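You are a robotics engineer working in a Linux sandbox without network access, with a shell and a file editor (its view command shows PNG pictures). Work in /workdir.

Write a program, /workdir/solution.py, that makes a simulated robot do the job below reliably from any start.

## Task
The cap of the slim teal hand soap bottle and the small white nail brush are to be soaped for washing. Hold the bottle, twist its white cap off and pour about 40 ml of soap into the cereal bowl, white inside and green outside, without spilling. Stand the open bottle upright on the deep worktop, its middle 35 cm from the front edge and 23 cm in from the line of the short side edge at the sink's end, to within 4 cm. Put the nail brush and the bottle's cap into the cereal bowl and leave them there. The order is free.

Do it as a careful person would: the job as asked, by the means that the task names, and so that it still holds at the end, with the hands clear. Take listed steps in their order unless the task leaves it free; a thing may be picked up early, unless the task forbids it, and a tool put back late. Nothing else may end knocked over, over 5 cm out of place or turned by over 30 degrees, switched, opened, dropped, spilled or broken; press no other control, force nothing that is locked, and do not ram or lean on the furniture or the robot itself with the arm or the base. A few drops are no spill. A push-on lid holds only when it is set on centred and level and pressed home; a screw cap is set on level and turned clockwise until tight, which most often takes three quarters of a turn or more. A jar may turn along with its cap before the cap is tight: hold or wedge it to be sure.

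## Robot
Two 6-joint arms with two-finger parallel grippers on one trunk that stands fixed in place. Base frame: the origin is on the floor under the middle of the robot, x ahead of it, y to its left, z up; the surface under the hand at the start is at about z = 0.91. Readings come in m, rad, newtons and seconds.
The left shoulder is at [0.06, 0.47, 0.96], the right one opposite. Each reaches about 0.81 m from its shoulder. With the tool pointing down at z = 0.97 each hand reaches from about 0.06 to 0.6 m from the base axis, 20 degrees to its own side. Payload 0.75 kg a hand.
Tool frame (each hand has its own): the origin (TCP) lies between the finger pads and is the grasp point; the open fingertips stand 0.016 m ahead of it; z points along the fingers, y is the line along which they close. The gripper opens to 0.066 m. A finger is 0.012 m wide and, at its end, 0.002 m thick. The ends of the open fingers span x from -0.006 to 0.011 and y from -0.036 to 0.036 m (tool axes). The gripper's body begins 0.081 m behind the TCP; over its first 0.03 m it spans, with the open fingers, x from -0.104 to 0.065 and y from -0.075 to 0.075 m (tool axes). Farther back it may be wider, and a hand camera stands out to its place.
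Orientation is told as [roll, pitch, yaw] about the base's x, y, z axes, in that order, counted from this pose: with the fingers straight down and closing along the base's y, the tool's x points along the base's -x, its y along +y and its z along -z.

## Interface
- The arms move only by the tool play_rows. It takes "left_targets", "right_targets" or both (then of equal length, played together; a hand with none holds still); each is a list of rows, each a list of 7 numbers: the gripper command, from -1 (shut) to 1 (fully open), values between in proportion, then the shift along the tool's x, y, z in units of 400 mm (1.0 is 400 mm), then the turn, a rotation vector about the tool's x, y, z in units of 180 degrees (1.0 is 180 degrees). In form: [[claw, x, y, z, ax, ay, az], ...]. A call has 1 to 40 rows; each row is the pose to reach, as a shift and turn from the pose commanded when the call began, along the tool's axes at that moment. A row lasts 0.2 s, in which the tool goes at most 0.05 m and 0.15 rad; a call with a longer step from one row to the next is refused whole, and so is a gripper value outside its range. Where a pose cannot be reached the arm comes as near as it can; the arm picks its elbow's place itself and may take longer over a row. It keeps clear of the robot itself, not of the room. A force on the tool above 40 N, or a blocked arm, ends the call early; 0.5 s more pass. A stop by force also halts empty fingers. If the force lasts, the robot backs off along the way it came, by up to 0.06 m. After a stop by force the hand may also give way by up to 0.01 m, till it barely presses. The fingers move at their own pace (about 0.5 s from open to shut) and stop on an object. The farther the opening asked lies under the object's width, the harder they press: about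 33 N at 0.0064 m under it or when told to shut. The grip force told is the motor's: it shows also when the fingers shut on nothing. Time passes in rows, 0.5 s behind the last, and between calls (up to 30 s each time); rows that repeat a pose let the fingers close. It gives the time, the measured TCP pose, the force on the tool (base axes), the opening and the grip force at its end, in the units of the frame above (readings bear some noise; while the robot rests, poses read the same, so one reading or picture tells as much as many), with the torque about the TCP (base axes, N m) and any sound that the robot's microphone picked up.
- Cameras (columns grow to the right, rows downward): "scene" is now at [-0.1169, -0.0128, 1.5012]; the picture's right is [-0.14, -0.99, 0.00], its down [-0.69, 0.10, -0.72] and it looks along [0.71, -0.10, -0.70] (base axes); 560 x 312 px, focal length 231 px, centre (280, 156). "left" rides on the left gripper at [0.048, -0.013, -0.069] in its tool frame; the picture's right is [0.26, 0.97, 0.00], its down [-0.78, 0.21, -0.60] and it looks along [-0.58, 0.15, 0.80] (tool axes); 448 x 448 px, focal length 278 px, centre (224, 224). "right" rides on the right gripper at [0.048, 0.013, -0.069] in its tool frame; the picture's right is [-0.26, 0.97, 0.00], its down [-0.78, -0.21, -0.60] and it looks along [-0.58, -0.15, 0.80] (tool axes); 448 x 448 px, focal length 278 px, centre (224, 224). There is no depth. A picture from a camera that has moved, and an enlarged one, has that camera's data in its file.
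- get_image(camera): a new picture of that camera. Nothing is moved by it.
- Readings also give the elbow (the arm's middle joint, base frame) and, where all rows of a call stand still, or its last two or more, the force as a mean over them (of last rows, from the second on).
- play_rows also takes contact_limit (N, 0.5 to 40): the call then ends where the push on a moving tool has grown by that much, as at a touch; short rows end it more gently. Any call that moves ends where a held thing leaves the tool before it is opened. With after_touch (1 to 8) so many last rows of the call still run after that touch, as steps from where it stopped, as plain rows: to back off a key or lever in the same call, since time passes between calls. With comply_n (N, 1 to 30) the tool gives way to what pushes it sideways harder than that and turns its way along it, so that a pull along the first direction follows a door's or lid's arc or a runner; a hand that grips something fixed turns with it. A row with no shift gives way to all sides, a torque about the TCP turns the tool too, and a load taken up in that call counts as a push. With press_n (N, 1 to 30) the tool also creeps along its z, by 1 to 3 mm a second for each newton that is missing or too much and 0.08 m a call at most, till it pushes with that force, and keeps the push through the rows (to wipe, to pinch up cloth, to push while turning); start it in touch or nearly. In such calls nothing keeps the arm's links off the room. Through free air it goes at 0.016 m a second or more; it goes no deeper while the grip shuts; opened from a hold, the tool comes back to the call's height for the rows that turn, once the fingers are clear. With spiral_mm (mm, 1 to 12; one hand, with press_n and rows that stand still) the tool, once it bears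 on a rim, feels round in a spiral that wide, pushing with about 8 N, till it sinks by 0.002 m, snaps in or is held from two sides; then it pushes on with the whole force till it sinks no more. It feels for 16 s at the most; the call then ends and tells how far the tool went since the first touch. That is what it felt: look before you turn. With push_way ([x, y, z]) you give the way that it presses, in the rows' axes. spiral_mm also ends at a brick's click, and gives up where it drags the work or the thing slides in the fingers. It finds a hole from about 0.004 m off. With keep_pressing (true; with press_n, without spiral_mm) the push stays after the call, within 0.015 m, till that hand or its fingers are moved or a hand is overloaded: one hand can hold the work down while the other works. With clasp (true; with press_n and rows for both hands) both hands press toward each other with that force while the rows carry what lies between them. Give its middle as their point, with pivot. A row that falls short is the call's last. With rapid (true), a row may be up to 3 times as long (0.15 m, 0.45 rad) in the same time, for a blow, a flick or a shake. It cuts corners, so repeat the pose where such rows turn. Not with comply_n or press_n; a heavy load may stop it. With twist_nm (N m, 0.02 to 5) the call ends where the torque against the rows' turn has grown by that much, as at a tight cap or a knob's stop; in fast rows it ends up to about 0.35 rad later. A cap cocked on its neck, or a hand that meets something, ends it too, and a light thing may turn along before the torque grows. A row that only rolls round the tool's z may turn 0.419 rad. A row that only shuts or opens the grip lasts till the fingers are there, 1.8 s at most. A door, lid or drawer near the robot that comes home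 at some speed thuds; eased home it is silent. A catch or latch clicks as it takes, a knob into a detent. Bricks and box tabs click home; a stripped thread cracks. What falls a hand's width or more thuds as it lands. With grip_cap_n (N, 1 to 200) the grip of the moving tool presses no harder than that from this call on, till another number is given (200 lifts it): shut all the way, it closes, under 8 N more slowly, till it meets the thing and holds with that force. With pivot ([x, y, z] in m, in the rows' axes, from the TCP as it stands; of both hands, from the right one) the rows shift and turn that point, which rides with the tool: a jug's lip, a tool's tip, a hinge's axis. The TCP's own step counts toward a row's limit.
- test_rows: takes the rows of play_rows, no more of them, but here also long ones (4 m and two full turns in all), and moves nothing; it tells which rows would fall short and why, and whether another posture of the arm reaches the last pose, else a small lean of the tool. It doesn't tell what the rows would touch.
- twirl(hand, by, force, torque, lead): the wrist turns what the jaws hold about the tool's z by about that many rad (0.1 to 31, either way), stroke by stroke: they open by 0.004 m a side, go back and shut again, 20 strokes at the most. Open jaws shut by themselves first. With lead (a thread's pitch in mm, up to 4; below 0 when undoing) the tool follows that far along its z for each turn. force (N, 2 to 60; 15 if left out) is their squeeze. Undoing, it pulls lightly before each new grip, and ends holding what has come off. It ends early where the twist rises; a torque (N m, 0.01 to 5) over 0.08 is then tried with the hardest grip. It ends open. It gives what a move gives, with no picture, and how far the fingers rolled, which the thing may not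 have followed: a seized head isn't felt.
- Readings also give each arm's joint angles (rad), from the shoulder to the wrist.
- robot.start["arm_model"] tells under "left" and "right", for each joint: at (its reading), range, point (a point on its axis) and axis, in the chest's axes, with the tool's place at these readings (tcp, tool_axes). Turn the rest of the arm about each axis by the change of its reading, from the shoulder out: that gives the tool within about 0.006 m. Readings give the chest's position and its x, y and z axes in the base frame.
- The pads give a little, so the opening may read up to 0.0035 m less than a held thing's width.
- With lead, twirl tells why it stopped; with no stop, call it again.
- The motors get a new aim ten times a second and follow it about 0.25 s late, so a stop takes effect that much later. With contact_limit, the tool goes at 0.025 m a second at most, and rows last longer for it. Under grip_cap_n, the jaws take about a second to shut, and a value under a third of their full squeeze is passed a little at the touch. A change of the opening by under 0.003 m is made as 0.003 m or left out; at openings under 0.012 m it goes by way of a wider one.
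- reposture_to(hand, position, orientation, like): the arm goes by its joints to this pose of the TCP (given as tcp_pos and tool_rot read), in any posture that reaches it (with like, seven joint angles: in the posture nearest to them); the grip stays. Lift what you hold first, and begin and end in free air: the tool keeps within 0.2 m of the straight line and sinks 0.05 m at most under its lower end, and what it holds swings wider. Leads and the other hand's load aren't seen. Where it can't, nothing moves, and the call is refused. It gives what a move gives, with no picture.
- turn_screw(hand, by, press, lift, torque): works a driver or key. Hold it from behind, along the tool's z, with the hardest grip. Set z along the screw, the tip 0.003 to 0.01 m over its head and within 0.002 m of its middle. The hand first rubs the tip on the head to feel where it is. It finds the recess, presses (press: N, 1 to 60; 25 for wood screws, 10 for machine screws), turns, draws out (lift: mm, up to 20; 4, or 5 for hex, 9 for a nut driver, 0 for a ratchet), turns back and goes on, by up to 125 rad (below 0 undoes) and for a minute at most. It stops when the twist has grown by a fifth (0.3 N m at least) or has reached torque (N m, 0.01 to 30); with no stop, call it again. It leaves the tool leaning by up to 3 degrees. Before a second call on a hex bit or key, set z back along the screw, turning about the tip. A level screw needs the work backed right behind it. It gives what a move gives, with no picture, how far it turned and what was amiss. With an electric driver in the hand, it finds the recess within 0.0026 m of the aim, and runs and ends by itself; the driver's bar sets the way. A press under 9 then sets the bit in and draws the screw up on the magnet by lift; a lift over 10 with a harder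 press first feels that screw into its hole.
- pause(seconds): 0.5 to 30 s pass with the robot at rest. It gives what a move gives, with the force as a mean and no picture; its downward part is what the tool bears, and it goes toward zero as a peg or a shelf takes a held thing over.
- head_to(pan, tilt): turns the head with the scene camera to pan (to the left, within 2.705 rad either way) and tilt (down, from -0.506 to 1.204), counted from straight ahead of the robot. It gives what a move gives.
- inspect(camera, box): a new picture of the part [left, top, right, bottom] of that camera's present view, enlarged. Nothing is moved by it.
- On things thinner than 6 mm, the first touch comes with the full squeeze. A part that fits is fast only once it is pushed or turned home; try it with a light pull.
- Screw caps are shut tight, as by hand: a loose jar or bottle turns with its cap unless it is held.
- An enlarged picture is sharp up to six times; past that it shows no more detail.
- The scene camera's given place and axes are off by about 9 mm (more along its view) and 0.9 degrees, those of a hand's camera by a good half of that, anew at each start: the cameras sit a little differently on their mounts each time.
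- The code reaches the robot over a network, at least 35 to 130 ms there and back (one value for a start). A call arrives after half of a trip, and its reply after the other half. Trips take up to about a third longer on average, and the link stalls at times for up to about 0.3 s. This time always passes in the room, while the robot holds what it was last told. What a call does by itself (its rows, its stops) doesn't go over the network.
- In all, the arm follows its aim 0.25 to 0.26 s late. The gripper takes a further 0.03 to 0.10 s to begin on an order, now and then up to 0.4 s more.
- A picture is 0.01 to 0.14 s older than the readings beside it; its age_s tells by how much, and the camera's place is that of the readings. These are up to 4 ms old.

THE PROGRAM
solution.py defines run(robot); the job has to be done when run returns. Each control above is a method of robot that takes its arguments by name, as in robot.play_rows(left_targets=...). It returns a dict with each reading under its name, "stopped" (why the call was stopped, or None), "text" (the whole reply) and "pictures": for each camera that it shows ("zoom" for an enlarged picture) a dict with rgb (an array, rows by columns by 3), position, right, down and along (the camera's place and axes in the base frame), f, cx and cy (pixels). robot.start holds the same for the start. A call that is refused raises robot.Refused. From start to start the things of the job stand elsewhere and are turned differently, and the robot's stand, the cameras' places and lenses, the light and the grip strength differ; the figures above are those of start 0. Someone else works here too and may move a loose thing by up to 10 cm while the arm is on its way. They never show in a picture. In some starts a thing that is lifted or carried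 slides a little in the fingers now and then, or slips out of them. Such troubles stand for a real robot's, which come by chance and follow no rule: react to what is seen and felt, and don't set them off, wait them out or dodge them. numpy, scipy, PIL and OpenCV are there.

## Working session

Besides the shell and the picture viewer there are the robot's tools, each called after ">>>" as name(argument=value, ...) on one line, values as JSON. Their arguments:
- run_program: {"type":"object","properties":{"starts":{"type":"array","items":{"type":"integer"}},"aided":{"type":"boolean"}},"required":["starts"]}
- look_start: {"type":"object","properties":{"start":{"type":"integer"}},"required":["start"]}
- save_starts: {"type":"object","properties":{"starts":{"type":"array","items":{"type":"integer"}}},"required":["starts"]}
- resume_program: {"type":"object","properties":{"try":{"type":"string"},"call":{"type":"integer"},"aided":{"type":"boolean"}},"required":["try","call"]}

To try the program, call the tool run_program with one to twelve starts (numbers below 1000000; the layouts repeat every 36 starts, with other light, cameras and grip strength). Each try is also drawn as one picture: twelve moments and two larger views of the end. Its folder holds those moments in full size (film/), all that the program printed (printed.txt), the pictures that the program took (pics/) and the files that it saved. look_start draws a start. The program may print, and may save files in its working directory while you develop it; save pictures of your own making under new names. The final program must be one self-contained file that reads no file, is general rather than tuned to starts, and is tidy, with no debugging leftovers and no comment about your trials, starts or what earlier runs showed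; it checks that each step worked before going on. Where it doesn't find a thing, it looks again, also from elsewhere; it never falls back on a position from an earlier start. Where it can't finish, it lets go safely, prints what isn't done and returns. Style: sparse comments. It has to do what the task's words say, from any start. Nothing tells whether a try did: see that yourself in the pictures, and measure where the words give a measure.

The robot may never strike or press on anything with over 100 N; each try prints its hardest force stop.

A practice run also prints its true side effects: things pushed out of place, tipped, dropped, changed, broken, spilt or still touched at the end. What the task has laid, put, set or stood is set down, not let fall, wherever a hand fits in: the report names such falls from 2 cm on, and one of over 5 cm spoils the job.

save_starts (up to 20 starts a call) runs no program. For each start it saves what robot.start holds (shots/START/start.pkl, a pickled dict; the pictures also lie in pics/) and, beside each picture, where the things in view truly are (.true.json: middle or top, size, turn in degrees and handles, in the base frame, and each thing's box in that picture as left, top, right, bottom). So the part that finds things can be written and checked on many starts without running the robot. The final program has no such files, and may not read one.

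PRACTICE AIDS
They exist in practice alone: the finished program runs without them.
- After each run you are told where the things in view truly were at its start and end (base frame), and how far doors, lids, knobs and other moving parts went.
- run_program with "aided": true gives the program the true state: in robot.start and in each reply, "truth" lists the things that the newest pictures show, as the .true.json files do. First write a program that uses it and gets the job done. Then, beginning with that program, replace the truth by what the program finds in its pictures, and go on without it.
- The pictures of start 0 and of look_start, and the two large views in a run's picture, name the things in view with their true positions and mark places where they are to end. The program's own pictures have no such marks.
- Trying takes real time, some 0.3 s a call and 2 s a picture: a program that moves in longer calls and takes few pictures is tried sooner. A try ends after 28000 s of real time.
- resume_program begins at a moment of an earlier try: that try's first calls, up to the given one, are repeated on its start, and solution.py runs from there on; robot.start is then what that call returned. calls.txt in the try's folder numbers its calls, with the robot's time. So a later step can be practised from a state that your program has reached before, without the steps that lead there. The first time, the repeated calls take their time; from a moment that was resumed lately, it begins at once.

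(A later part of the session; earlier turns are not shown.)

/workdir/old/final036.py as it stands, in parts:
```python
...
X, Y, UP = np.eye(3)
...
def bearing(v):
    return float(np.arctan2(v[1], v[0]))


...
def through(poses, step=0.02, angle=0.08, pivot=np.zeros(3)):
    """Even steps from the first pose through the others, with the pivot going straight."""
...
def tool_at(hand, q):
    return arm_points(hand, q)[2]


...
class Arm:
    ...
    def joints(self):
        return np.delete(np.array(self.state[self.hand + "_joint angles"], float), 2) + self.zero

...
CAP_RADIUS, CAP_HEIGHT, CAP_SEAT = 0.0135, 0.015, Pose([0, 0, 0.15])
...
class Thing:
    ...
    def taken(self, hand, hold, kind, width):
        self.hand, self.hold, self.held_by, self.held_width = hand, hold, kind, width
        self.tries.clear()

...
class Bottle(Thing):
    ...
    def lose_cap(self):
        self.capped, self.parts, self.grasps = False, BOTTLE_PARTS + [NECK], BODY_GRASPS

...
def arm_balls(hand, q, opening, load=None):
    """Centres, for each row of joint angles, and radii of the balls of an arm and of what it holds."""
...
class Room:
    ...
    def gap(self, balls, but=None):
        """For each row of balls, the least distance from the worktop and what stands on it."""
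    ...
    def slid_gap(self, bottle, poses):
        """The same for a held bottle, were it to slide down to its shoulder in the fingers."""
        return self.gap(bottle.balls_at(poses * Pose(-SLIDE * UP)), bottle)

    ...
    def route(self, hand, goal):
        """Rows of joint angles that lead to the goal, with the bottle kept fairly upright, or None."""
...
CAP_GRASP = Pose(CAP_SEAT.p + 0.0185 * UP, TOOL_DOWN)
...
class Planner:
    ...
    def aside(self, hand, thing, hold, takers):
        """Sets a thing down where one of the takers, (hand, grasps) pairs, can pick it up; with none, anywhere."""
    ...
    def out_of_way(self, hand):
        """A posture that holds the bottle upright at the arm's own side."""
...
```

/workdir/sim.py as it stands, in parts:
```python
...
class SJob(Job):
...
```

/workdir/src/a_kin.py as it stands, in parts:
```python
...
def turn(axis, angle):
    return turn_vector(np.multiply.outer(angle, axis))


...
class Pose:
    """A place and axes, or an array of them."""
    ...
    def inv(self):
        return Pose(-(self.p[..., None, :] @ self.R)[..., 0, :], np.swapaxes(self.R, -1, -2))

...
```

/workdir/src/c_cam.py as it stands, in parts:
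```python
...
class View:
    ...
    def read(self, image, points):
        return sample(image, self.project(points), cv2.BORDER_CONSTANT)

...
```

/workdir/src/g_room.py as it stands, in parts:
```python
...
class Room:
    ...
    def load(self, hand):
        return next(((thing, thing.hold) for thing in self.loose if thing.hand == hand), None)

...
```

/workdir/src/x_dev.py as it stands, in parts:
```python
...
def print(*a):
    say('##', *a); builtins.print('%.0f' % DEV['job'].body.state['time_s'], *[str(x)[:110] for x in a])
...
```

>>> run_program(starts=[108,109,110,111,112,113,114,115,116,117,118,119], aided=false)

```text
start 108: the program ran to its end; ended at 402 s after 298 calls; force stops 0; side effects: none; picture: runs/036_start108/film.png
truly, at the start (base frame, m): hand soap bottle middle [0.559, 0.026, 0.991], turned -150.0 degrees; cereal bowl middle [0.348, -0.146, 0.944], turned -174.0 degrees; deep worktop top [0.64, 0.42, 0.91], turned -90.0 degrees; nail brush middle [0.459, 0.239, 0.929], turned -154.0 degrees; lid middle [0.559, 0.026, 1.068], turned -150.0 degrees; cucumber end middle [0.575, 0.235, 0.933], turned -90.0 degrees; scrubbing brush middle [0.37, 0.443, 0.952], turned -90.0 degrees; carrot top middle [0.6, 0.19, 0.933], turned -90.0 degrees
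truly, at the end (base frame, m): hand soap bottle middle [0.603, 0.003, 0.991], turned -120.0 degrees; cereal bowl middle [0.348, -0.146, 0.944], turned -174.0 degrees; deep worktop top [0.64, 0.42, 0.91], turned -90.0 degrees; nail brush middle [0.353, -0.133, 0.952], turned 68.0 degrees; scrubbing brush middle [0.37, 0.443, 0.952], turned -90.0 degrees; mug middle [0.37, 0.582, 0.957], turned -90.0 degrees; mug middle [0.37, 0.732, 0.957], turned -90.0 degrees; potato middle [0.585, 0.335, 0.939], turned -70.0 degrees; side plate middle [0.613, 0.59, 0.92], turned -90.0 degrees; spoon middle [0.605, 0.447, 0.919], turned -10.0 degrees; cucumber end middle [0.575, 0.235, 0.933], turned -90.0 degrees; potato middle [0.66, 0.315, 0.939], turned -20.0 degrees
truly, parts that move: cutlery drawer slides from 0 (shut) to 420 (open) mm: 0 at the start, 0 to 0 on the way, 0 at the end; kettle lid turns from 0 (shut) to 82 (open) degrees: -0 at the start, -0 to -0 on the way, -0 at the end; towel drawer slides from 0 (shut) to 420 (open) mm: 0 at the start, 0 to 0 on the way, 0 at the end
Trouble in pouring the soap: the bottle has slid in the fingers

start 109: the program ran to its end; ended at 375 s after 294 calls; force stops 0; side effects: none; picture: runs/036_start109/film.png
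truly, at the start (base frame, m): hand soap bottle middle [0.538, 0.068, 0.991], turned 22.0 degrees; cereal bowl middle [0.37, -0.145, 0.944], turned -130.0 degrees; deep worktop top [0.64, 0.42, 0.91], turned -90.0 degrees; nail brush middle [0.358, 0.092, 0.929], turned -74.0 degrees; lid middle [0.538, 0.068, 1.068], turned 22.0 degrees; scrubbing brush middle [0.37, 0.443, 0.952], turned -90.0 degrees; mug middle [0.37, 0.582, 0.957], turned -90.0 degrees; mug middle [0.37, 0.732, 0.957], turned -90.0 degrees; potato middle [0.585, 0.335, 0.939], turned -70.0 degrees; side plate middle [0.613, 0.59, 0.92], turned -90.0 degrees; spoon middle [0.605, 0.447, 0.919], turned -10.0 degrees; cucumber end middle [0.575, 0.235, 0.933], turned -90.0 degrees
truly, at the end (base frame, m): hand soap bottle middle [0.603, 0.003, 0.991], turned 59.0 degrees; cereal bowl middle [0.37, -0.145, 0.944], turned -130.0 degrees; deep worktop top [0.64, 0.42, 0.91], turned -90.0 degrees; nail brush middle [0.387, -0.143, 0.938], turned 94.0 degrees; lid middle [0.354, -0.131, 0.927], turned -44.0 degrees; scrubbing brush middle [0.37, 0.443, 0.952], turned -90.0 degrees; mug middle [0.37, 0.582, 0.957], turned -90.0 degrees; mug middle [0.37, 0.732, 0.957], turned -90.0 degrees; potato middle [0.585, 0.335, 0.939], turned -70.0 degrees; side plate middle [0.613, 0.59, 0.92], turned -90.0 degrees; spoon middle [0.605, 0.447, 0.919], turned -10.0 degrees; cucumber end middle [0.575, 0.235, 0.933], turned -90.0 degrees; potato middle [0.66, 0.315, 0.939], turned -20.0 degrees
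truly, parts that move: kettle lid turns from 0 (shut) to 82 (open) degrees: -0 at the start, -0 to -0 on the way, -0 at the end; cutlery drawer slides from 0 (shut) to 420 (open) mm: 0 at the start, 0 to 0 on the way, 0 at the end; towel drawer slides from 0 (shut) to 420 (open) mm: 0 at the start, 0 to 0 on the way, 0 at the end
Trouble in standing the bottle in its place: the bottle has slid in the fingers

start 110: the program ran to its end; ended at 422 s after 294 calls; force stops 0; side effects: none; picture: runs/036_start110/film.png
truly, at the start (base frame, m): hand soap bottle middle [0.54, 0.158, 0.991], turned 138.0 degrees; cereal bowl middle [0.561, -0.057, 0.944], turned -148.0 degrees; deep worktop top [0.64, 0.52, 0.91], turned -90.0 degrees; nail brush middle [0.35, 0.166, 0.929], turned -81.0 degrees; lid middle [0.54, 0.158, 1.068], turned 138.0 degrees; cucumber end middle [0.575, 0.335, 0.933], turned -90.0 degrees; carrot top middle [0.6, 0.29, 0.933], turned -90.0 degrees; scrubbing brush middle [0.37, 0.543, 0.952], turned -90.0 degrees; potato middle [0.585, 0.435, 0.939], turned -70.0 degrees
truly, at the end (base frame, m): hand soap bottle middle [0.607, 0.097, 0.991], turned 167.0 degrees; cereal bowl middle [0.561, -0.057, 0.944], turned -148.0 degrees; deep worktop top [0.64, 0.52, 0.91], turned -90.0 degrees; nail brush middle [0.552, -0.048, 0.944], turned 52.0 degrees; lid middle [0.586, -0.054, 0.929], turned 180.0 degrees; scrubbing brush middle [0.37, 0.543, 0.952], turned -90.0 degrees; mug middle [0.37, 0.682, 0.957], turned -90.0 degrees; potato middle [0.585, 0.435, 0.939], turned -70.0 degrees; cucumber end middle [0.575, 0.335, 0.933], turned -90.0 degrees; carrot top middle [0.6, 0.29, 0.933], turned -90.0 degrees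; spoon middle [0.605, 0.547, 0.919], turned -10.0 degrees; plastic board middle [0.63, 0.36, 0.915], turned -90.0 degrees; potato middle [0.66, 0.415, 0.939], turned -20.0 degrees; mug middle [0.37, 0.832, 0.957], turned -90.0 degrees; squeezed lime half middle [0.65, 0.325, 0.932], turned -90.0 degrees; side plate middle [0.613, 0.69, 0.92], turned -90.0 degrees
truly, parts that move: cutlery drawer slides from 0 (shut) to 420 (open) mm: 0 at the start, 0 to 0 on the way, 0 at the end; kettle lid turns from 0 (shut) to 82 (open) degrees: -0 at the start, -0 to -0 on the way, -0 at the end; kettle switch turns from 0 (shut) to 14 (open) degrees: 0 at the start, 0 to 0 on the way, 0 at the end; towel drawer slides from 0 (shut) to 420 (open) mm: 0 at the start, 0 to 0 on the way, 0 at the end

start 111: the program ran to its end; ended at 379 s after 314 calls; force stops 0; side effects: none; picture: runs/036_start111/film.png
truly, at the start (base frame, m): hand soap bottle middle [0.529, -0.101, 0.991], turned 3.0 degrees; cereal bowl middle [0.408, -0.019, 0.944], turned 87.0 degrees; deep worktop top [0.64, 0.42, 0.91], turned -90.0 degrees; nail brush middle [0.546, 0.087, 0.929], turned 170.0 degrees; lid middle [0.529, -0.101, 1.068], turned 3.0 degrees; scrubbing brush middle [0.37, 0.443, 0.952], turned -90.0 degrees; mug middle [0.37, 0.582, 0.957], turned -90.0 degrees; mug middle [0.37, 0.732, 0.957], turned -90.0 degrees; potato middle [0.585, 0.335, 0.939], turned -70.0 degrees; side plate middle [0.613, 0.59, 0.92], turned -90.0 degrees; spoon middle [0.605, 0.447, 0.919], turned -10.0 degrees; cucumber end middle [0.575, 0.235, 0.933], turned -90.0 degrees; potato middle [0.66, 0.315, 0.939], turned -20.0 degrees
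truly, at the end (base frame, m): hand soap bottle middle [0.607, -0.002, 0.991], turned 77.0 degrees; cereal bowl middle [0.408, -0.019, 0.944], turned 87.0 degrees; deep worktop top [0.64, 0.42, 0.91], turned -90.0 degrees; nail brush middle [0.42, -0.009, 0.942], turned 129.0 degrees; lid middle [0.406, -0.041, 0.925], turned 139.0 degrees; scrubbing brush middle [0.37, 0.443, 0.952], turned -90.0 degrees; mug middle [0.37, 0.582, 0.957], turned -90.0 degrees; mug middle [0.37, 0.732, 0.957], turned -90.0 degrees; potato middle [0.585, 0.335, 0.939], turned -70.0 degrees; side plate middle [0.613, 0.59, 0.92], turned -90.0 degrees; spoon middle [0.605, 0.447, 0.919], turned -10.0 degrees; cucumber end middle [0.575, 0.235, 0.933], turned -90.0 degrees; potato middle [0.66, 0.315, 0.939], turned -20.0 degrees
truly, parts that move: kettle lid turns from 0 (shut) to 82 (open) degrees: -0 at the start, -0 to -0 on the way, -0 at the end; cutlery drawer slides from 0 (shut) to 420 (open) mm: 0 at the start, 0 to 0 on the way, 0 at the end
Trouble in standing the bottle in its place: the bottle has slid in the fingers

start 112: the program ran to its end; ended at 351 s after 269 calls; force stops 0; side effects: none; picture: runs/036_start112/film.png
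truly, at the start (base frame, m): hand soap bottle middle [0.518, -0.12, 0.991], turned 3.0 degrees; cereal bowl middle [0.355, -0.196, 0.944], turned -104.0 degrees; deep worktop top [0.64, 0.27, 0.91], turned -90.0 degrees; nail brush middle [0.372, -0.025, 0.929], turned 75.0 degrees; lid middle [0.518, -0.12, 1.068], turned 2.0 degrees; mug middle [0.37, 0.432, 0.957], turned -90.0 degrees; mug middle [0.37, 0.582, 0.957], turned -90.0 degrees; scrubbing brush middle [0.37, 0.293, 0.952], turned -90.0 degrees; tumbler middle [0.37, 0.75, 0.956], turned -90.0 degrees; side plate middle [0.613, 0.44, 0.92], turned -90.0 degrees
truly, at the end (base frame, m): hand soap bottle middle [0.611, -0.144, 0.991], turned -9.0 degrees; cereal bowl middle [0.355, -0.196, 0.944], turned -104.0 degrees; deep worktop top [0.64, 0.27, 0.91], turned -90.0 degrees; nail brush middle [0.351, -0.176, 0.939], turned 12.0 degrees; lid middle [0.371, -0.211, 0.925], turned -56.0 degrees; mug middle [0.37, 0.432, 0.957], turned -90.0 degrees; mug middle [0.37, 0.582, 0.957], turned -90.0 degrees; scrubbing brush middle [0.37, 0.293, 0.952], turned -90.0 degrees; tumbler middle [0.37, 0.75, 0.956], turned -90.0 degrees; side plate middle [0.613, 0.44, 0.92], turned -90.0 degrees; wide utensil drawer middle [0.465, 0.518, 0.756], slid to 0.0 (shut 0.0, open 0.42); spoon middle [0.605, 0.297, 0.919], turned -10.0 degrees
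truly, parts that move: wide utensil drawer slides from 0 (shut) to 420 (open) mm: 0 at the start, 0 to 0 on the way, 0 at the end; soap pump slides from 0 (shut) to 13 (open) mm: -0 at the start, -0 to -0 on the way, -0 at the end; kettle lid turns from 0 (shut) to 82 (open) degrees: -0 at the start, -0 to -0 on the way, -0 at the end; cutlery drawer slides from 0 (shut) to 420 (open) mm: 0 at the start, 0 to 0 on the way, 0 at the end

start 113: the program ran to its end; ended at 451 s after 350 calls; force stops 0; side effects: none; picture: runs/036_start113/film.png
truly, at the start (base frame, m): hand soap bottle middle [0.603, -0.164, 0.991], turned -166.0 degrees; cereal bowl middle [0.457, -0.259, 0.944], turned 172.0 degrees; deep worktop top [0.69, 0.27, 0.91], turned -90.0 degrees; nail brush middle [0.487, 0.063, 0.929], turned 29.0 degrees; lid middle [0.603, -0.164, 1.068], turned -166.0 degrees; mug middle [0.42, 0.432, 0.957], turned -90.0 degrees; mug middle [0.42, 0.582, 0.957], turned -90.0 degrees; scrubbing brush middle [0.42, 0.293, 0.952], turned -90.0 degrees; tumbler middle [0.42, 0.75, 0.956], turned -90.0 degrees; side plate middle [0.663, 0.44, 0.92], turned -90.0 degrees
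truly, at the end (base frame, m): hand soap bottle middle [0.656, -0.147, 0.991], turned 167.0 degrees; cereal bowl middle [0.457, -0.259, 0.944], turned 172.0 degrees; deep worktop top [0.69, 0.27, 0.91], turned -90.0 degrees; nail brush middle [0.455, -0.268, 0.943], turned 147.0 degrees; lid middle [0.477, -0.252, 0.925], turned -70.0 degrees; mug middle [0.42, 0.432, 0.957], turned -90.0 degrees; mug middle [0.42, 0.582, 0.957], turned -90.0 degrees; scrubbing brush middle [0.42, 0.293, 0.952], turned -90.0 degrees; tumbler middle [0.42, 0.75, 0.956], turned -90.0 degrees; side plate middle [0.663, 0.44, 0.92], turned -90.0 degrees
truly, parts that move: soap pump slides from 0 (shut) to 13 (open) mm: -0 at the start, -0 to -0 on the way, -0 at the end; wide utensil drawer slides from 0 (shut) to 420 (open) mm: 0 at the start, 0 to 0 on the way, 0 at the end; kettle lid turns from 0 (shut) to 82 (open) degrees: -0 at the start, -0 to -0 on the way, -0 at the end; cutlery drawer slides from 0 (shut) to 420 (open) mm: 0 at the start, 0 to 0 on the way, 0 at the end
Trouble in unscrewing the cap: the fingers didn't shut well on the cap

start 114: the program ran to its end; ended at 313 s after 247 calls; force stops 0; side effects: none; picture: runs/036_start114/film.png
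truly, at the start (base frame, m): hand soap bottle middle [0.556, -0.027, 0.991], turned 180.0 degrees; cereal bowl middle [0.404, -0.235, 0.944], turned -96.0 degrees; deep worktop top [0.64, 0.32, 0.91], turned -90.0 degrees; nail brush middle [0.37, 0.169, 0.929], turned 50.0 degrees; lid middle [0.556, -0.027, 1.068], turned 180.0 degrees; mug middle [0.37, 0.482, 0.957], turned -90.0 degrees; scrubbing brush middle [0.37, 0.343, 0.952], turned -90.0 degrees; mug middle [0.37, 0.632, 0.957], turned -90.0 degrees; side plate middle [0.613, 0.49, 0.92], turned -90.0 degrees; tumbler middle [0.37, 0.8, 0.956], turned -90.0 degrees; potato middle [0.585, 0.235, 0.939], turned -70.0 degrees; spoon middle [0.605, 0.347, 0.919], turned -10.0 degrees; wide utensil drawer middle [0.465, 0.568, 0.756], slid to 0.0 (shut 0.0, open 0.42)
truly, at the end (base frame, m): hand soap bottle middle [0.602, -0.099, 0.991], turned 166.0 degrees; cereal bowl middle [0.404, -0.235, 0.944], turned -96.0 degrees; deep worktop top [0.64, 0.32, 0.91], turned -90.0 degrees; nail brush middle [0.405, -0.242, 0.948], turned -89.0 degrees; lid middle [0.406, -0.213, 0.925], turned 179.0 degrees; mug middle [0.37, 0.482, 0.957], turned -90.0 degrees; scrubbing brush middle [0.37, 0.343, 0.952], turned -90.0 degrees; mug middle [0.37, 0.632, 0.957], turned -90.0 degrees; side plate middle [0.613, 0.49, 0.92], turned -90.0 degrees; tumbler middle [0.37, 0.8, 0.956], turned -90.0 degrees; potato middle [0.585, 0.235, 0.939], turned -70.0 degrees; spoon middle [0.605, 0.347, 0.919], turned -10.0 degrees; wide utensil drawer middle [0.465, 0.568, 0.756], slid to 0.0 (shut 0.0, open 0.42)
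truly, parts that move: wide utensil drawer slides from 0 (shut) to 420 (open) mm: 0 at the start, 0 to 0 on the way, 0 at the end; soap pump slides from 0 (shut) to 13 (open) mm: -0 at the start, -0 to -0 on the way, -0 at the end; kettle lid turns from 0 (shut) to 82 (open) degrees: -0 at the start, -0 to -0 on the way, -0 at the end; cutlery drawer slides from 0 (shut) to 420 (open) mm: 0 at the start, 0 to 0 on the way, 0 at the end; towel drawer slides from 0 (shut) to 420 (open) mm: 0 at the start, 0 to 0 on the way, 0 at the end

start 115: the program ran to its end; ended at 179 s after 136 calls; force stops 0; side effects: hand soap is still touched; hand soap/cap is still touched; picture: runs/036_start115/film.png
truly, at the start (base frame, m): hand soap bottle middle [0.603, -0.003, 0.991], turned 128.0 degrees; cereal bowl middle [0.407, -0.131, 0.944], turned 61.0 degrees; deep worktop top [0.69, 0.37, 0.91], turned -90.0 degrees; nail brush middle [0.401, 0.132, 0.929], turned -46.0 degrees; lid middle [0.603, -0.003, 1.068], turned 128.0 degrees; scrubbing brush middle [0.42, 0.393, 0.952], turned -90.0 degrees; cucumber end middle [0.625, 0.185, 0.933], turned -90.0 degrees
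truly, at the end (base frame, m): hand soap bottle middle [0.398, -0.096, 1.127], turned 86.0 degrees; cereal bowl middle [0.407, -0.131, 0.944], turned 61.0 degrees; nail brush middle [0.401, 0.132, 0.929], turned -46.0 degrees; lid middle [0.308, -0.472, 1.148], turned -125.0 degrees; carrot top middle [0.65, 0.14, 0.933], turned -90.0 degrees; cutlery drawer middle [0.519, 0.003, 0.758], slid to 0.0 (shut 0.0, open 0.42); cucumber end middle [0.625, 0.185, 0.933], turned -90.0 degrees
truly, parts that move: cutlery drawer slides from 0 (shut) to 420 (open) mm: 0 at the start, 0 to 0 on the way, 0 at the end; kettle lid turns from 0 (shut) to 82 (open) degrees: -0 at the start, -0 to -0 on the way, -0 at the end; soap pump slides from 0 (shut) to 13 (open) mm: -0 at the start, -0 to -0 on the way, -0 at the end
Trouble in pouring the soap: the bottle has slid in the fingers
Trouble in pouring the soap: the bottle has slid in the fingers
Trouble in pouring the soap: there is no clear way for the left arm
Trouble in pouring the soap: there is no clear way for the left arm
Trouble in pouring the soap: there is no clear way for the left arm
Trouble in pouring the soap: there is no clear way for the left arm
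Trouble in taking the hands away: there is no clear way for the left arm
Trouble in taking the hands away: there is no clear way for the left arm
Trouble in taking the hands away: there is no clear way for the left arm
Trouble in taking the hands away: there is no clear way for the left arm
Not done: pouring the soap
Not done: standing the bottle in its place
Not done: putting the cap in the bowl
Not done: putting the nail brush in the bowl

start 116: the program ran to its end; ended at 298 s after 226 calls; force stops 0; side effects: none; picture: runs/036_start116/film.png
truly, at the start (base frame, m): hand soap bottle middle [0.556, 0.16, 0.991], turned -149.0 degrees; cereal bowl middle [0.334, -0.014, 0.944], turned 143.0 degrees; deep worktop top [0.64, 0.52, 0.91], turned -90.0 degrees; nail brush middle [0.351, 0.185, 0.929], turned -72.0 degrees; lid middle [0.556, 0.16, 1.068], turned -149.0 degrees; cucumber end middle [0.575, 0.335, 0.933], turned -90.0 degrees; carrot top middle [0.6, 0.29, 0.933], turned -90.0 degrees; scrubbing brush middle [0.37, 0.543, 0.952], turned -90.0 degrees
truly, at the end (base frame, m): hand soap bottle middle [0.605, 0.1, 0.991], turned 165.0 degrees; cereal bowl middle [0.334, -0.014, 0.944], turned 143.0 degrees; deep worktop top [0.64, 0.52, 0.91], turned -90.0 degrees; nail brush middle [0.352, -0.024, 0.94], turned -118.0 degrees; lid middle [0.321, -0.012, 0.925], turned 51.0 degrees; scrubbing brush middle [0.37, 0.543, 0.952], turned -90.0 degrees; mug middle [0.37, 0.682, 0.957], turned -90.0 degrees; potato middle [0.585, 0.435, 0.939], turned -70.0 degrees; cucumber end middle [0.575, 0.335, 0.933], turned -90.0 degrees; carrot top middle [0.6, 0.29, 0.933], turned -90.0 degrees; spoon middle [0.605,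 0.547, 0.919], turned -10.0 degrees; plastic board middle [0.63, 0.36, 0.915], turned -90.0 degrees; potato middle [0.66, 0.415, 0.939], turned -20.0 degrees; mug middle [0.37, 0.832, 0.957], turned -90.0 degrees; squeezed lime half middle [0.65, 0.325, 0.932], turned -90.0 degrees; side plate middle [0.613, 0.69, 0.92], turned -90.0 degrees
truly, parts that move: cutlery drawer slides from 0 (shut) to 420 (open) mm: 0 at the start, 0 to 0 on the way, 0 at the end; kettle lid turns from 0 (shut) to 82 (open) degrees: -0 at the start, -0 to -0 on the way, -0 at the end; towel drawer slides from 0 (shut) to 420 (open) mm: 0 at the start, 0 to 0 on the way, 0 at the end

start 117: the program ran to its end; ended at 338 s after 262 calls; force stops 0; side effects: none; picture: runs/036_start117/film.png
truly, at the start (base frame, m): hand soap bottle middle [0.53, 0.05, 0.991], turned 35.0 degrees; cereal bowl middle [0.364, -0.121, 0.944], turned -72.0 degrees; deep worktop top [0.64, 0.42, 0.91], turned -90.0 degrees; nail brush middle [0.431, 0.138, 0.929], turned -169.0 degrees; lid middle [0.53, 0.05, 1.068], turned 35.0 degrees; scrubbing brush middle [0.37, 0.443, 0.952], turned -90.0 degrees; cucumber end middle [0.575, 0.235, 0.933], turned -90.0 degrees; carrot top middle [0.6, 0.19, 0.933], turned -90.0 degrees
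truly, at the end (base frame, m): hand soap bottle middle [0.6, 0.004, 0.991], turned 68.0 degrees; cereal bowl middle [0.364, -0.121, 0.944], turned -72.0 degrees; deep worktop top [0.64, 0.42, 0.91], turned -90.0 degrees; nail brush middle [0.371, -0.13, 0.951], turned 135.0 degrees; lid middle [0.348, -0.108, 0.925], turned 119.0 degrees; scrubbing brush middle [0.37, 0.443, 0.952], turned -90.0 degrees; mug middle [0.37, 0.582, 0.957], turned -90.0 degrees; mug middle [0.37, 0.732, 0.957], turned -90.0 degrees; potato middle [0.585, 0.335, 0.939], turned -70.0 degrees; spoon middle [0.605, 0.447, 0.919], turned -10.0 degrees; side plate middle [0.613, 0.59, 0.92], turned -90.0 degrees; cucumber end middle [0.575, 0.235, 0.933], turned -90.0 degrees; potato middle [0.66, 0.315, 0.939], turned -20.0 degrees; plastic board middle [0.63, 0.26, 0.915], turned -90.0 degrees
truly, parts that move: cutlery drawer slides from 0 (shut) to 420 (open) mm: 0 at the start, 0 to 0 on the way, 0 at the end; kettle lid turns from 0 (shut) to 82 (open) degrees: -0 at the start, -0 to -0 on the way, -0 at the end; towel drawer slides from 0 (shut) to 420 (open) mm: 0 at the start, 0 to 0 on the way, 0 at the end

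start 118: the program ran to its end; ended at 323 s after 227 calls; force stops 0; side effects: none; picture: runs/036_start118/film.png
truly, at the start (base frame, m): hand soap bottle middle [0.553, 0.175, 0.991], turned 81.0 degrees; cereal bowl middle [0.374, 0.042, 0.944], turned 99.0 degrees; deep worktop top [0.64, 0.52, 0.91], turned -90.0 degrees; nail brush middle [0.395, 0.322, 0.929], turned 50.0 degrees; lid middle [0.553, 0.175, 1.068], turned 81.0 degrees; cucumber end middle [0.575, 0.335, 0.933], turned -90.0 degrees; carrot top middle [0.6, 0.29, 0.933], turned -90.0 degrees; scrubbing brush middle [0.37, 0.543, 0.952], turned -90.0 degrees
truly, at the end (base frame, m): hand soap bottle middle [0.6, 0.099, 0.991], turned 158.0 degrees; cereal bowl middle [0.374, 0.042, 0.944], turned 99.0 degrees; deep worktop top [0.64, 0.52, 0.91], turned -90.0 degrees; nail brush middle [0.376, 0.038, 0.947], turned -119.0 degrees; lid middle [0.375, 0.069, 0.93], turned -158.0 degrees; scrubbing brush middle [0.37, 0.543, 0.952], turned -90.0 degrees; mug middle [0.37, 0.682, 0.957], turned -90.0 degrees; potato middle [0.585, 0.435, 0.939], turned -70.0 degrees; cucumber end middle [0.575, 0.335, 0.933], turned -90.0 degrees; carrot top middle [0.6, 0.29, 0.933], turned -90.0 degrees; spoon middle [0.605, 0.547, 0.919], turned -10.0 degrees; plastic board middle [0.63, 0.36, 0.915], turned -90.0 degrees; potato middle [0.66, 0.415, 0.939], turned -20.0 degrees; mug middle [0.37, 0.832, 0.957], turned -90.0 degrees; squeezed lime half middle [0.65, 0.325, 0.932], turned -90.0 degrees; side plate middle [0.613, 0.69, 0.92], turned -90.0 degrees
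truly, parts that move: cutlery drawer slides from 0 (shut) to 420 (open) mm: 0 at the start, 0 to 0 on the way, 0 at the end; kettle lid turns from 0 (shut) to 82 (open) degrees: -0 at the start, -0 to -0 on the way, -0 at the end

start 119: the program ran to its end; ended at 442 s after 333 calls; force stops 0; side effects: none; picture: runs/036_start119/film.png
truly, at the start (base frame, m): hand soap bottle middle [0.564, -0.069, 0.991], turned 106.0 degrees; cereal bowl middle [0.634, -0.213, 0.944], turned 75.0 degrees; deep worktop top [0.69, 0.37, 0.91], turned -90.0 degrees; nail brush middle [0.489, 0.227, 0.929], turned -140.0 degrees; lid middle [0.564, -0.069, 1.068], turned 106.0 degrees; mug middle [0.42, 0.532, 0.957], turned -90.0 degrees; scrubbing brush middle [0.42, 0.393, 0.952], turned -90.0 degrees; mug middle [0.42, 0.682, 0.957], turned -90.0 degrees; side plate middle [0.663, 0.54, 0.92], turned -90.0 degrees; potato middle [0.635, 0.285, 0.939], turned -70.0 degrees
truly, at the end (base frame, m): hand soap bottle middle [0.645, -0.038, 0.991], turned -162.0 degrees; cereal bowl middle [0.634, -0.213, 0.944], turned 75.0 degrees; deep worktop top [0.69, 0.37, 0.91], turned -90.0 degrees; nail brush middle [0.648, -0.214, 0.952], turned 0.0 degrees; mug middle [0.42, 0.532, 0.957], turned -90.0 degrees; scrubbing brush middle [0.42, 0.393, 0.952], turned -90.0 degrees; mug middle [0.42, 0.682, 0.957], turned -90.0 degrees; potato middle [0.635, 0.285, 0.939], turned -70.0 degrees; side plate middle [0.663, 0.54, 0.92], turned -90.0 degrees
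truly, parts that move: cutlery drawer slides from 0 (shut) to 420 (open) mm: 0 at the start, 0 to 0 on the way, 0 at the end; kettle lid turns from 0 (shut) to 82 (open) degrees: -0 at the start, -0 to -0 on the way, -0 at the end
```

View /workdir/runs/036_start115/film.png

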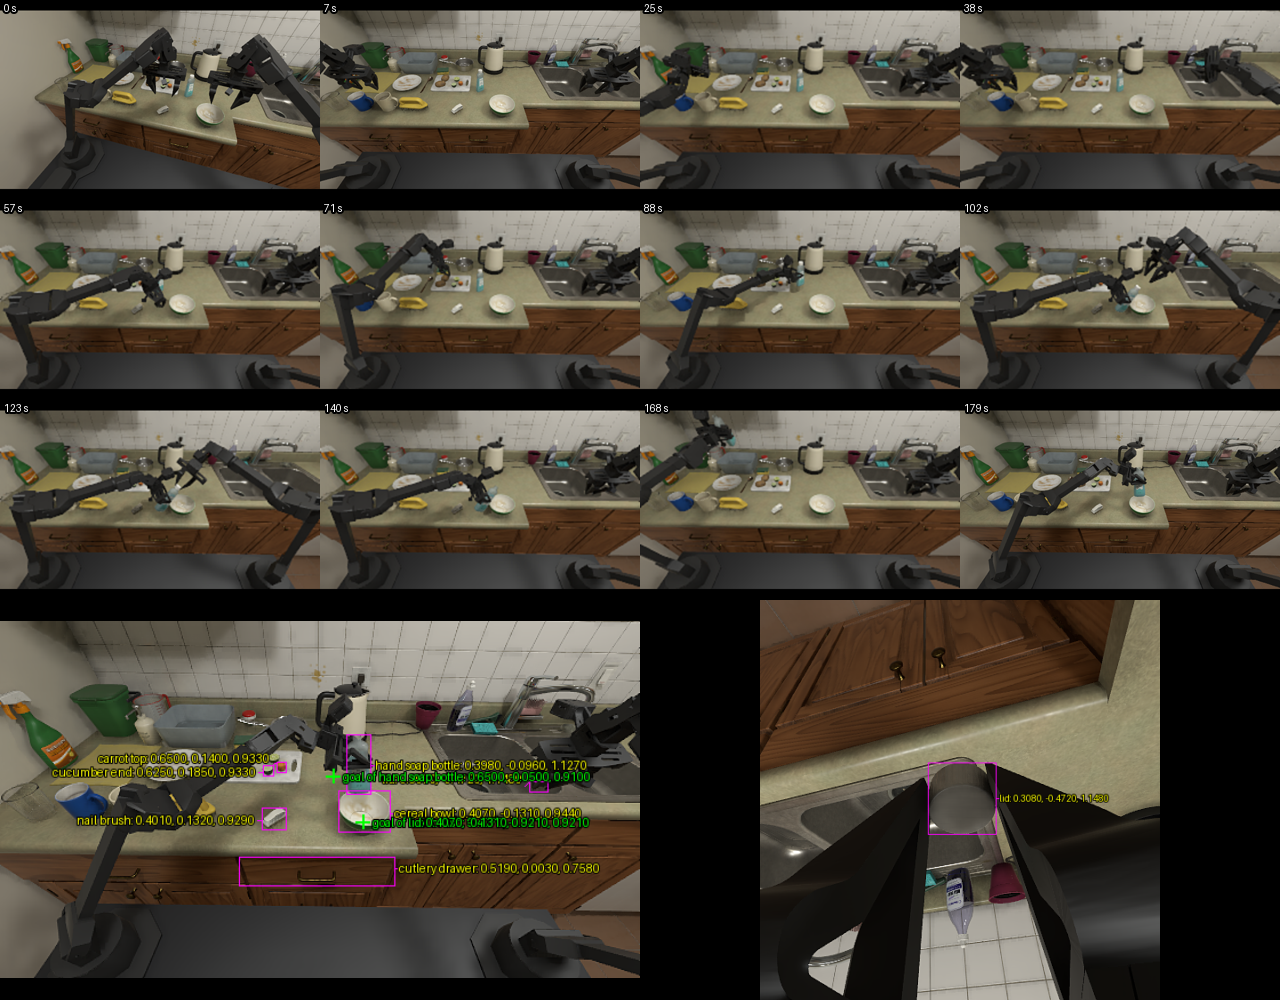

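```bash
cd /workdir; ls runs/036_start115 runs/036_start115/pics | tail -50 | tr '\n' ' '; echo; tail -42 runs/036_start115/calls.txt | cut -c1-230
```

```text
084_zoom.json 084_zoom.png 085_zoom.json 085_zoom.png 087_zoom.json 087_zoom.png 094_zoom.json 094_zoom.png 100_zoom.json 100_zoom.png 105_right.json 105_right.png 109_right.json 109_right.png 128_zoom.json 128_zoom.png 129_zoom.json 129_zoom.png 133_zoom.json 133_zoom.png 138_zoom.json 138_zoom.png 139_zoom.json 139_zoom.png 140_zoom.json 140_zoom.png 141_zoom.json 141_zoom.png 146_zoom.json 146_zoom.png 152_zoom.json 152_zoom.png 153_zoom.json 153_zoom.png 154_zoom.json 154_zoom.png 155_zoom.json 155_zoom.png 156_zoom.json 156_zoom.png 157_zoom.json 157_zoom.png 158_zoom.json 158_zoom.png 159_zoom.json 159_zoom.png 160_zoom.json 160_zoom.png 161_zoom.json 161_zoom.png 
95 109.2 s play_rows
96 110.4 s play_rows
97 113.8 s play_rows
98 115.0 s play_rows
99 118.0 s play_rows
100 119.2 s play_rows
101 122.6 s play_rows
102 123.8 s play_rows
103 127.0 s play_rows
104 128.2 s play_rows
105 131.6 s play_rows
106 132.9 s play_rows
107 134.1 s play_rows
108 134.2 s inspect
109 134.3 s inspect
110 140.2 s play_rows
111 145.0 s play_rows
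112 145.1 s inspect
113 148.5 s play_rows
114 149.7 s reposture_to
115 153.7 s play_rows
116 153.8 s inspect
117 153.9 s inspect
118 154.0 s inspect
119 154.1 s inspect
120 158.6 s play_rows
121 159.8 s reposture_to
122 163.4 s play_rows
123 163.5 s inspect
124 168.2 s play_rows
125 169.4 s reposture_to
126 177.4 s play_rows
127 177.5 s inspect
128 177.6 s inspect
129 177.7 s inspect
130 177.8 s inspect
131 178.1 s inspect
132 178.2 s inspect
133 178.5 s inspect
134 178.6 s inspect
135 178.8 s inspect
136 178.9 s inspect
```

```bash
cd /workdir; python3 - <<'EOF'
from PIL import Image, ImageDraw
import json
d='runs/036_start115/pics/'
names=['100','133','138','139','146','152','153','154']
W,H=560,312
s=Image.new('RGB',(W*3,H*3))
for k,n in enumerate(names):
    im=Image.open(d+n+'_zoom.png').resize((W,H)); ImageDraw.Draw(im).text((4,4),n,fill=(255,255,0)); s.paste(im,(k%3*W,k//3*H))
s.save('v/a.png')
print(json.load(open(d+'152_zoom.json')))
EOF
```

```text
{'position': [-0.1148, 0.0001, 1.5031], 'right': [0.0006, -1.0, 0.0], 'down': [-0.6823, -0.0004, -0.7311], 'along': [0.7311, 0.0004, -0.6823], 'f': 978.4, 'cx': 113.0, 'cy': 133.8, 'age_s': 0.109}
```

View /workdir/v/a.png

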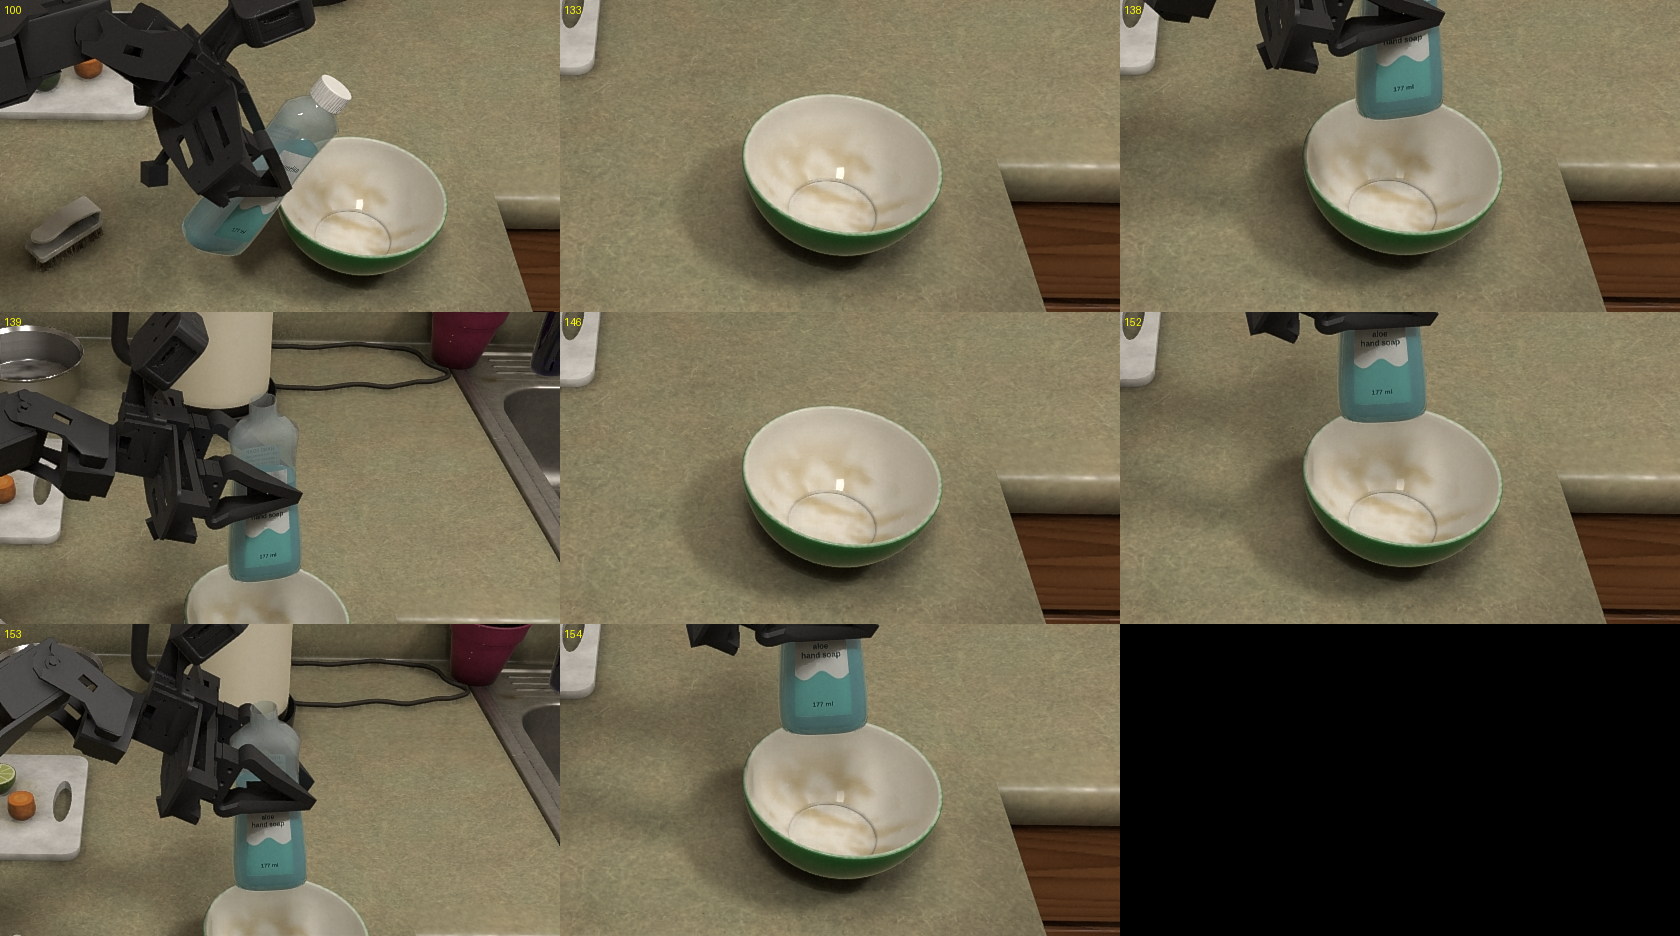

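```bash
cd /workdir; cat sim.py
```

```text
"""Plan-level simulation: kinematic body, true sight."""
import pickle,glob,time,sys,builtins
src=''.join(open(f).read() for f in sorted(glob.glob('/workdir/src/[a-k]_*.py'))); exec(compile(src,'sol','exec'),globals())
np.set_printoptions(suppress=True,linewidth=190,precision=2)
L=pickle.load(open('layouts.pkl','rb'))
def mk(d):
    v=View.__new__(View); v.__dict__.update(d); v.pose=Pose(*v.pose); v.close=False; return v
D={int(r.split('start')[1]):{k:mk(d) for k,d in V.items()} for r,T,V in pickle.load(open('sc.pkl','rb'))}
class FArm(Arm):
    def __init__(s,h): s.hand=h; s.aim=PARK.copy(); s.grip=1.; s.way_out=[]; s.in_step=True; s.w=.066
    def pose(s): return s.aimed()
    def width(s): return s.w
class FBody(Body):
    def __init__(s): s.arms={h:FArm(h) for h in HANDS}; s.rows=0
    def play(s,h,path): s.arms[h].aim=np.array(path[-1]); s.rows+=len(path)+3
    def reposture(s,h,q): s.arms[h].aim=np.array(q)
    def settle(s,*a): s.rows+=8
    def call(s,*a,**k): pass
    def set_grip(s,h,w): a=s.arms[h]; a.grip=2*w/FULL_OPENING-1; a.w=max(w,.027); return a.w
class FFinder:
    looks=0
    def moved(s,*a): s.looks+=1; return False
    def hold_of(s,b): return None
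    def close_up(s,*a): return None
    def spot(s,v,t,*a): return t.pose
    def respot(s,v,t): return t.pose
    def from_head(s,t,*a): return t.pose
    def follow_rim(s,v): return True
    def strayed(s,*a): return 0.
class SJob(Job):
    def __init__(s,i,seed=None):
        s.body=FBody(); s.arms=s.body.arms; s.log=[]; s.low=9
        s.bowl,s.bottle,s.cap,s.brush=Bowl(),Bottle(),Cap(),Brush(); room=s.room=Room(s.arms,s.bowl,[s.bottle,s.cap,s.brush])
        def put(l): s.bowl.pose=standing(*l['bowl']); s.bottle.pose=standing(*l['bottle'],np.radians(l['byaw'])); s.brush.pose=standing(*l['brush'],np.radians(l['nyaw']))
        j=i if i in D else 0
        put(L[j]); v=D[j]['scene']; v.grade(worktop_tint(v)); room.chart(v,np.r_[L[j]['corner'],TABLE]); room.corner=np.r_[L[i]['corner'],TABLE]; put(L[i])
        class E:
            whole=v
            def look(h): return 1
        s.eyes=E; s.plan=Planner(room,E); s.finder=FFinder(); s.ready=True; s.checked=False; s.poured=0; s.flow_tilt=1.2; s.note=''
        if seed:
            rng=np.random.default_rng(seed*100+i); t=[s.bowl,s.bottle,s.brush][(seed+i)%3]
            for _ in range(200):
                d=heading(rng.uniform(0,7))*rng.uniform(.05,.1); p=(t.pose.p+d)[None]
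                if room.elbow_room(t,p)[0]>.02 and room.cells(room.bare,p)[0]>t.radius+.01 and (t is s.bottle or span(p[0],s.goal())>t.radius+.05) and p[0,0]<room.corner[0]+.42:
                    t.pose=standing(*p[0,:2],t.pose.yaw()+rng.uniform(-.2,.2)); s.note='%s->%s'%(t.name[:4],p[0,:2]); break
    def reach_cap(s,h,seat): o=s.arms[OTHER[h]]; s.log.append('U e%.2f/%.2f sg%.0f'%(o.aim[2]-ELBOW_OFFSET,s.arms[h].aim[2]-ELBOW_OFFSET,1000*s.room.slid_gap(s.bottle,through([o.aimed()]*2)*s.bottle.hold).min())); s.body.move(h,seat); s.arms[h].way_out=[seat.backed(.06)]
    def twist_off(s,h,x): s.body.set_grip(h,0); s.body.rows+=150
    def soap_poured(s,sp): return max(s.poured,(np.degrees(s.flow_tilt)-87)*10)
    def lower(s,h,tool): s.body.move(h,tool); return tool
    def check_sunk(s,t,h,at):
        t.sunk_at,t.pose=s.plan.sunk_at(t,at),None; s.leave(h); m=at.apply(t.middle)
        s.log.append('f%.0f/r%.0f'%((m[2]-t.middle[2]-TABLE-WALL_HEIGHT[0])*1000,span(m,s.bowl.pose.p)*1000))
    def pick(s,t,h,o):
        w,g=s.plan.picks(t,t.pose,h,o)[0]; s.log.append('%s+%s%.1f'%(h[0].upper(),t.name[:2],w.score-g.liking)); s.low=min(s.low,w.score-g.liking); Job.pick(s,t,h,o)
    def put_down(s,t,w): s.log.append('-%s%.1f'%(t.name[:2],w.score)); Job.put_down(s,t,w)
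    def fetch(s,t,f,o):
        w=Job.fetch(s,t,f,o); s.log.append('%s%s%.1f'%(t.hand[0],f.__name__[:4],w.score)); return w
def one(a):
    global print
    i,seed=a; j=SJob(i,seed); t0=time.process_time(); out=[]
    print=lambda *a: (j.log.append('['+' '.join(a).replace('Trouble in ','')[:90]+']'), out.append(a))
    try: j.run()
    except Exception as e:
        import traceback; j.log.append(traceback.format_exc()); out.append(['Not done'])
    bad=any('Not done' in a[0] for a in out)
    return ('FAIL' if bad else 'warn' if out else 'ok  '),'%2d/%d %s cpu%.0f t%.0f looks%d off%.0f | '%(i,seed,j.note,time.process_time()-t0,j.body.rows*.2,j.finder.looks,span(j.bottle.pose.p,j.goal())*1000)+' '.join(j.log)
if __name__=='__main__':
    from multiprocessing import Pool
    seeds=[int(x) for x in sys.argv[1].split(',')]; starts=[int(x) for x in sys.argv[2].split(',')] if len(sys.argv)>2 else range(36)
    with Pool(2) as p:
        for r in p.imap(one,[(i,s) for s in seeds for i in starts]): builtins.print(*r,flush=True)
```

```bash
cd /workdir; python3 - <<'EOF'
s=open('sim.py').read()
s=s.replace("""    def hold_of(s,b): return None
""","""    slides=()
    def hold_of(s,b):
        if not s.slides: return None
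        x=s.slides.pop(0)
        if x is None: return None
        down=-b.hold.R[:,2]; h=b.hold.inv().p[2]; d=min(x[0],.14-h)
        s.job.log.append('SL%.0f/%.0f'%(d*1000,np.degrees(x[2]))); b.held_width=0
        return Pose(down*d+[0,0,x[1]],turn(Y,x[2]))*b.hold
""")
s=s.replace("""        if seed:
            rng=""","""        s.finder.job=s
        if seed>=100:
            rng=np.random.default_rng(seed*100+i)
            def sl(): return (rng.choice([0,.012,.03,.05]),rng.uniform(-.01,.01),rng.uniform(-.3,.3))
            s.finder.slides=[None]*int(rng.integers(0,4))+[sl(),sl() if rng.random()<.6 else None]
        elif seed:
            rng=""")
open('sim.py','w').write(s)
EOF
export OMP_NUM_THREADS=1; timeout 570 python3 sim.py 100,101 > sim100.txt 2>&1; cut -c1-4 sim100.txt | sort | uniq -c; grep FAIL sim100.txt | sed 's/\[[a-z ]*: the bottle has slid in the fingers\]//g' | cut -c1-330
```

```text
     21 ok  
     51 warn
```

```bash
cd /workdir; cat > solution.py <<'EOF'
def run(robot):
    s = robot.start
    for k in ('left_joint angles', 'right_joint angles', 'left_tcp_pos', 'left_tool_rot', 'left_width'):
        print(k, s[k])
    r = robot.get_image(camera='scene')
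    for t in r.get('truth', []):
        if t['name'] in ('hand soap bottle', 'cereal bowl'):
            print(t)
EOF
```

```text
(no output)
```

>>> resume_program(try="036_start115", call=130, aided=true)

```text
start 115: the program ran to its end; ended at 178 s after 1 calls; force stops 0; side effects: hand soap is still touched; hand soap/cap is still touched; picture: runs/037_start115/film.png
truly, at the start (base frame, m): hand soap bottle middle [0.603, -0.003, 0.991], turned 128.0 degrees; cereal bowl middle [0.407, -0.131, 0.944], turned 61.0 degrees; deep worktop top [0.69, 0.37, 0.91], turned -90.0 degrees; nail brush middle [0.401, 0.132, 0.929], turned -46.0 degrees; lid middle [0.603, -0.003, 1.068], turned 128.0 degrees; scrubbing brush middle [0.42, 0.393, 0.952], turned -90.0 degrees; cucumber end middle [0.625, 0.185, 0.933], turned -90.0 degrees
truly, at the end (base frame, m): hand soap bottle middle [0.398, -0.096, 1.127], turned 86.0 degrees; cereal bowl middle [0.407, -0.131, 0.944], turned 61.0 degrees; deep worktop top [0.69, 0.37, 0.91], turned -90.0 degrees; nail brush middle [0.401, 0.132, 0.929], turned -46.0 degrees; lid middle [0.308, -0.472, 1.148], turned -125.0 degrees; carrot top middle [0.65, 0.14, 0.933], turned -90.0 degrees; cutlery drawer middle [0.519, 0.003, 0.758], slid to 0.0 (shut 0.0, open 0.42); cucumber end middle [0.625, 0.185, 0.933], turned -90.0 degrees
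truly, parts that move: cutlery drawer slides from 0 (shut) to 420 (open) mm: 0 at the start, 0 to 0 on the way, 0 at the end; kettle lid turns from 0 (shut) to 82 (open) degrees: -0 at the start, -0 to -0 on the way, -0 at the end; soap pump slides from 0 (shut) to 13 (open) mm: -0 at the start, -0 to -0 on the way, -0 at the end
left_joint angles [0.84, 0.749, 0.0, 0.546, -2.246, -0.983, 2.211]
right_joint angles [0.01, -0.508, 0.0, 1.747, -0.031, 1.641, -0.084]
left_tcp_pos [0.4118, -0.1163, 1.1512]
left_tool_rot [0.002, -1.215, -1.607]
left_width 0.022
{'name': 'hand soap bottle', 'centre': [0.398, -0.096, 1.127], 'size': [0.06, 0.033, 0.162], 'yaw': 86.0, 'tilt': 8, 'foot_top_z': [1.042, 1.212]}
{'name': 'cereal bowl', 'centre': [0.407, -0.131, 0.944], 'size': [0.15, 0.148, 0.068], 'yaw': 61.0, 'tilt': 0, 'foot_top_z': [0.91, 0.978]}
```

```bash
cd /workdir; cp old/final036.py solution.py; cat > t58.py <<'EOF'
from sim import *
import sim
j=SJob(7); b=j.bottle; b.lose_cap(); room=j.room
q=np.array([0.84,0.749,0.546,-2.246,-0.983,2.211]); a=j.arms['left']; a.aim=q; a.w=.022; a.grip=-1
j.cap.taken('right',CAP_GRASP.inv()*CAP_SEAT,None,.025); j.arms['right'].w=.025; j.arms['right'].grip=-1
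T=tool_at('left',q); print(T.p,T.R[:,2])
for sg in (1,-1):
  for dz in (0,-.006):
    R=turn(T.R[:,1],sg*np.radians(8))@turn(UP,bearing(T.R[:,2])); P=Pose(np.array([.398,-.096,1.127+dz])-R@(.081*UP)+T.p-[0.4118,-0.1163,1.1512],R)
    b.taken('left',T.inv()*P,None,.022)
    g=j.plan.out_of_way('left'); r=room.route('left',g)
    print(sg,'fingers',b.hold.inv().p*1000,'goal',g,'route',None if r is None else len(r),'slid',room.slid_gap(b,through([T,T])*b.hold), 'gap',room.gap(arm_balls('left',q,.022,(b,b.hold))))
    w=j.plan.aside('left',b,b.hold,()); r=w and room.route('left',w.joints[-1]); print('   aside',w and w.joints[-1],None if r is None else len(r))
EOF
python3 t58.py
```

```text
Traceback (most recent call last):
  File "/workdir/t58.py", line 3, in <module>
    j=SJob(7); b=j.bottle; b.lose_cap(); room=j.room
  File "/workdir/sim.py", line 49, in __init__
    if seed>=100:
       ^^^^^^^^^
TypeError: '>=' not supported between instances of 'NoneType' and 'int'
```

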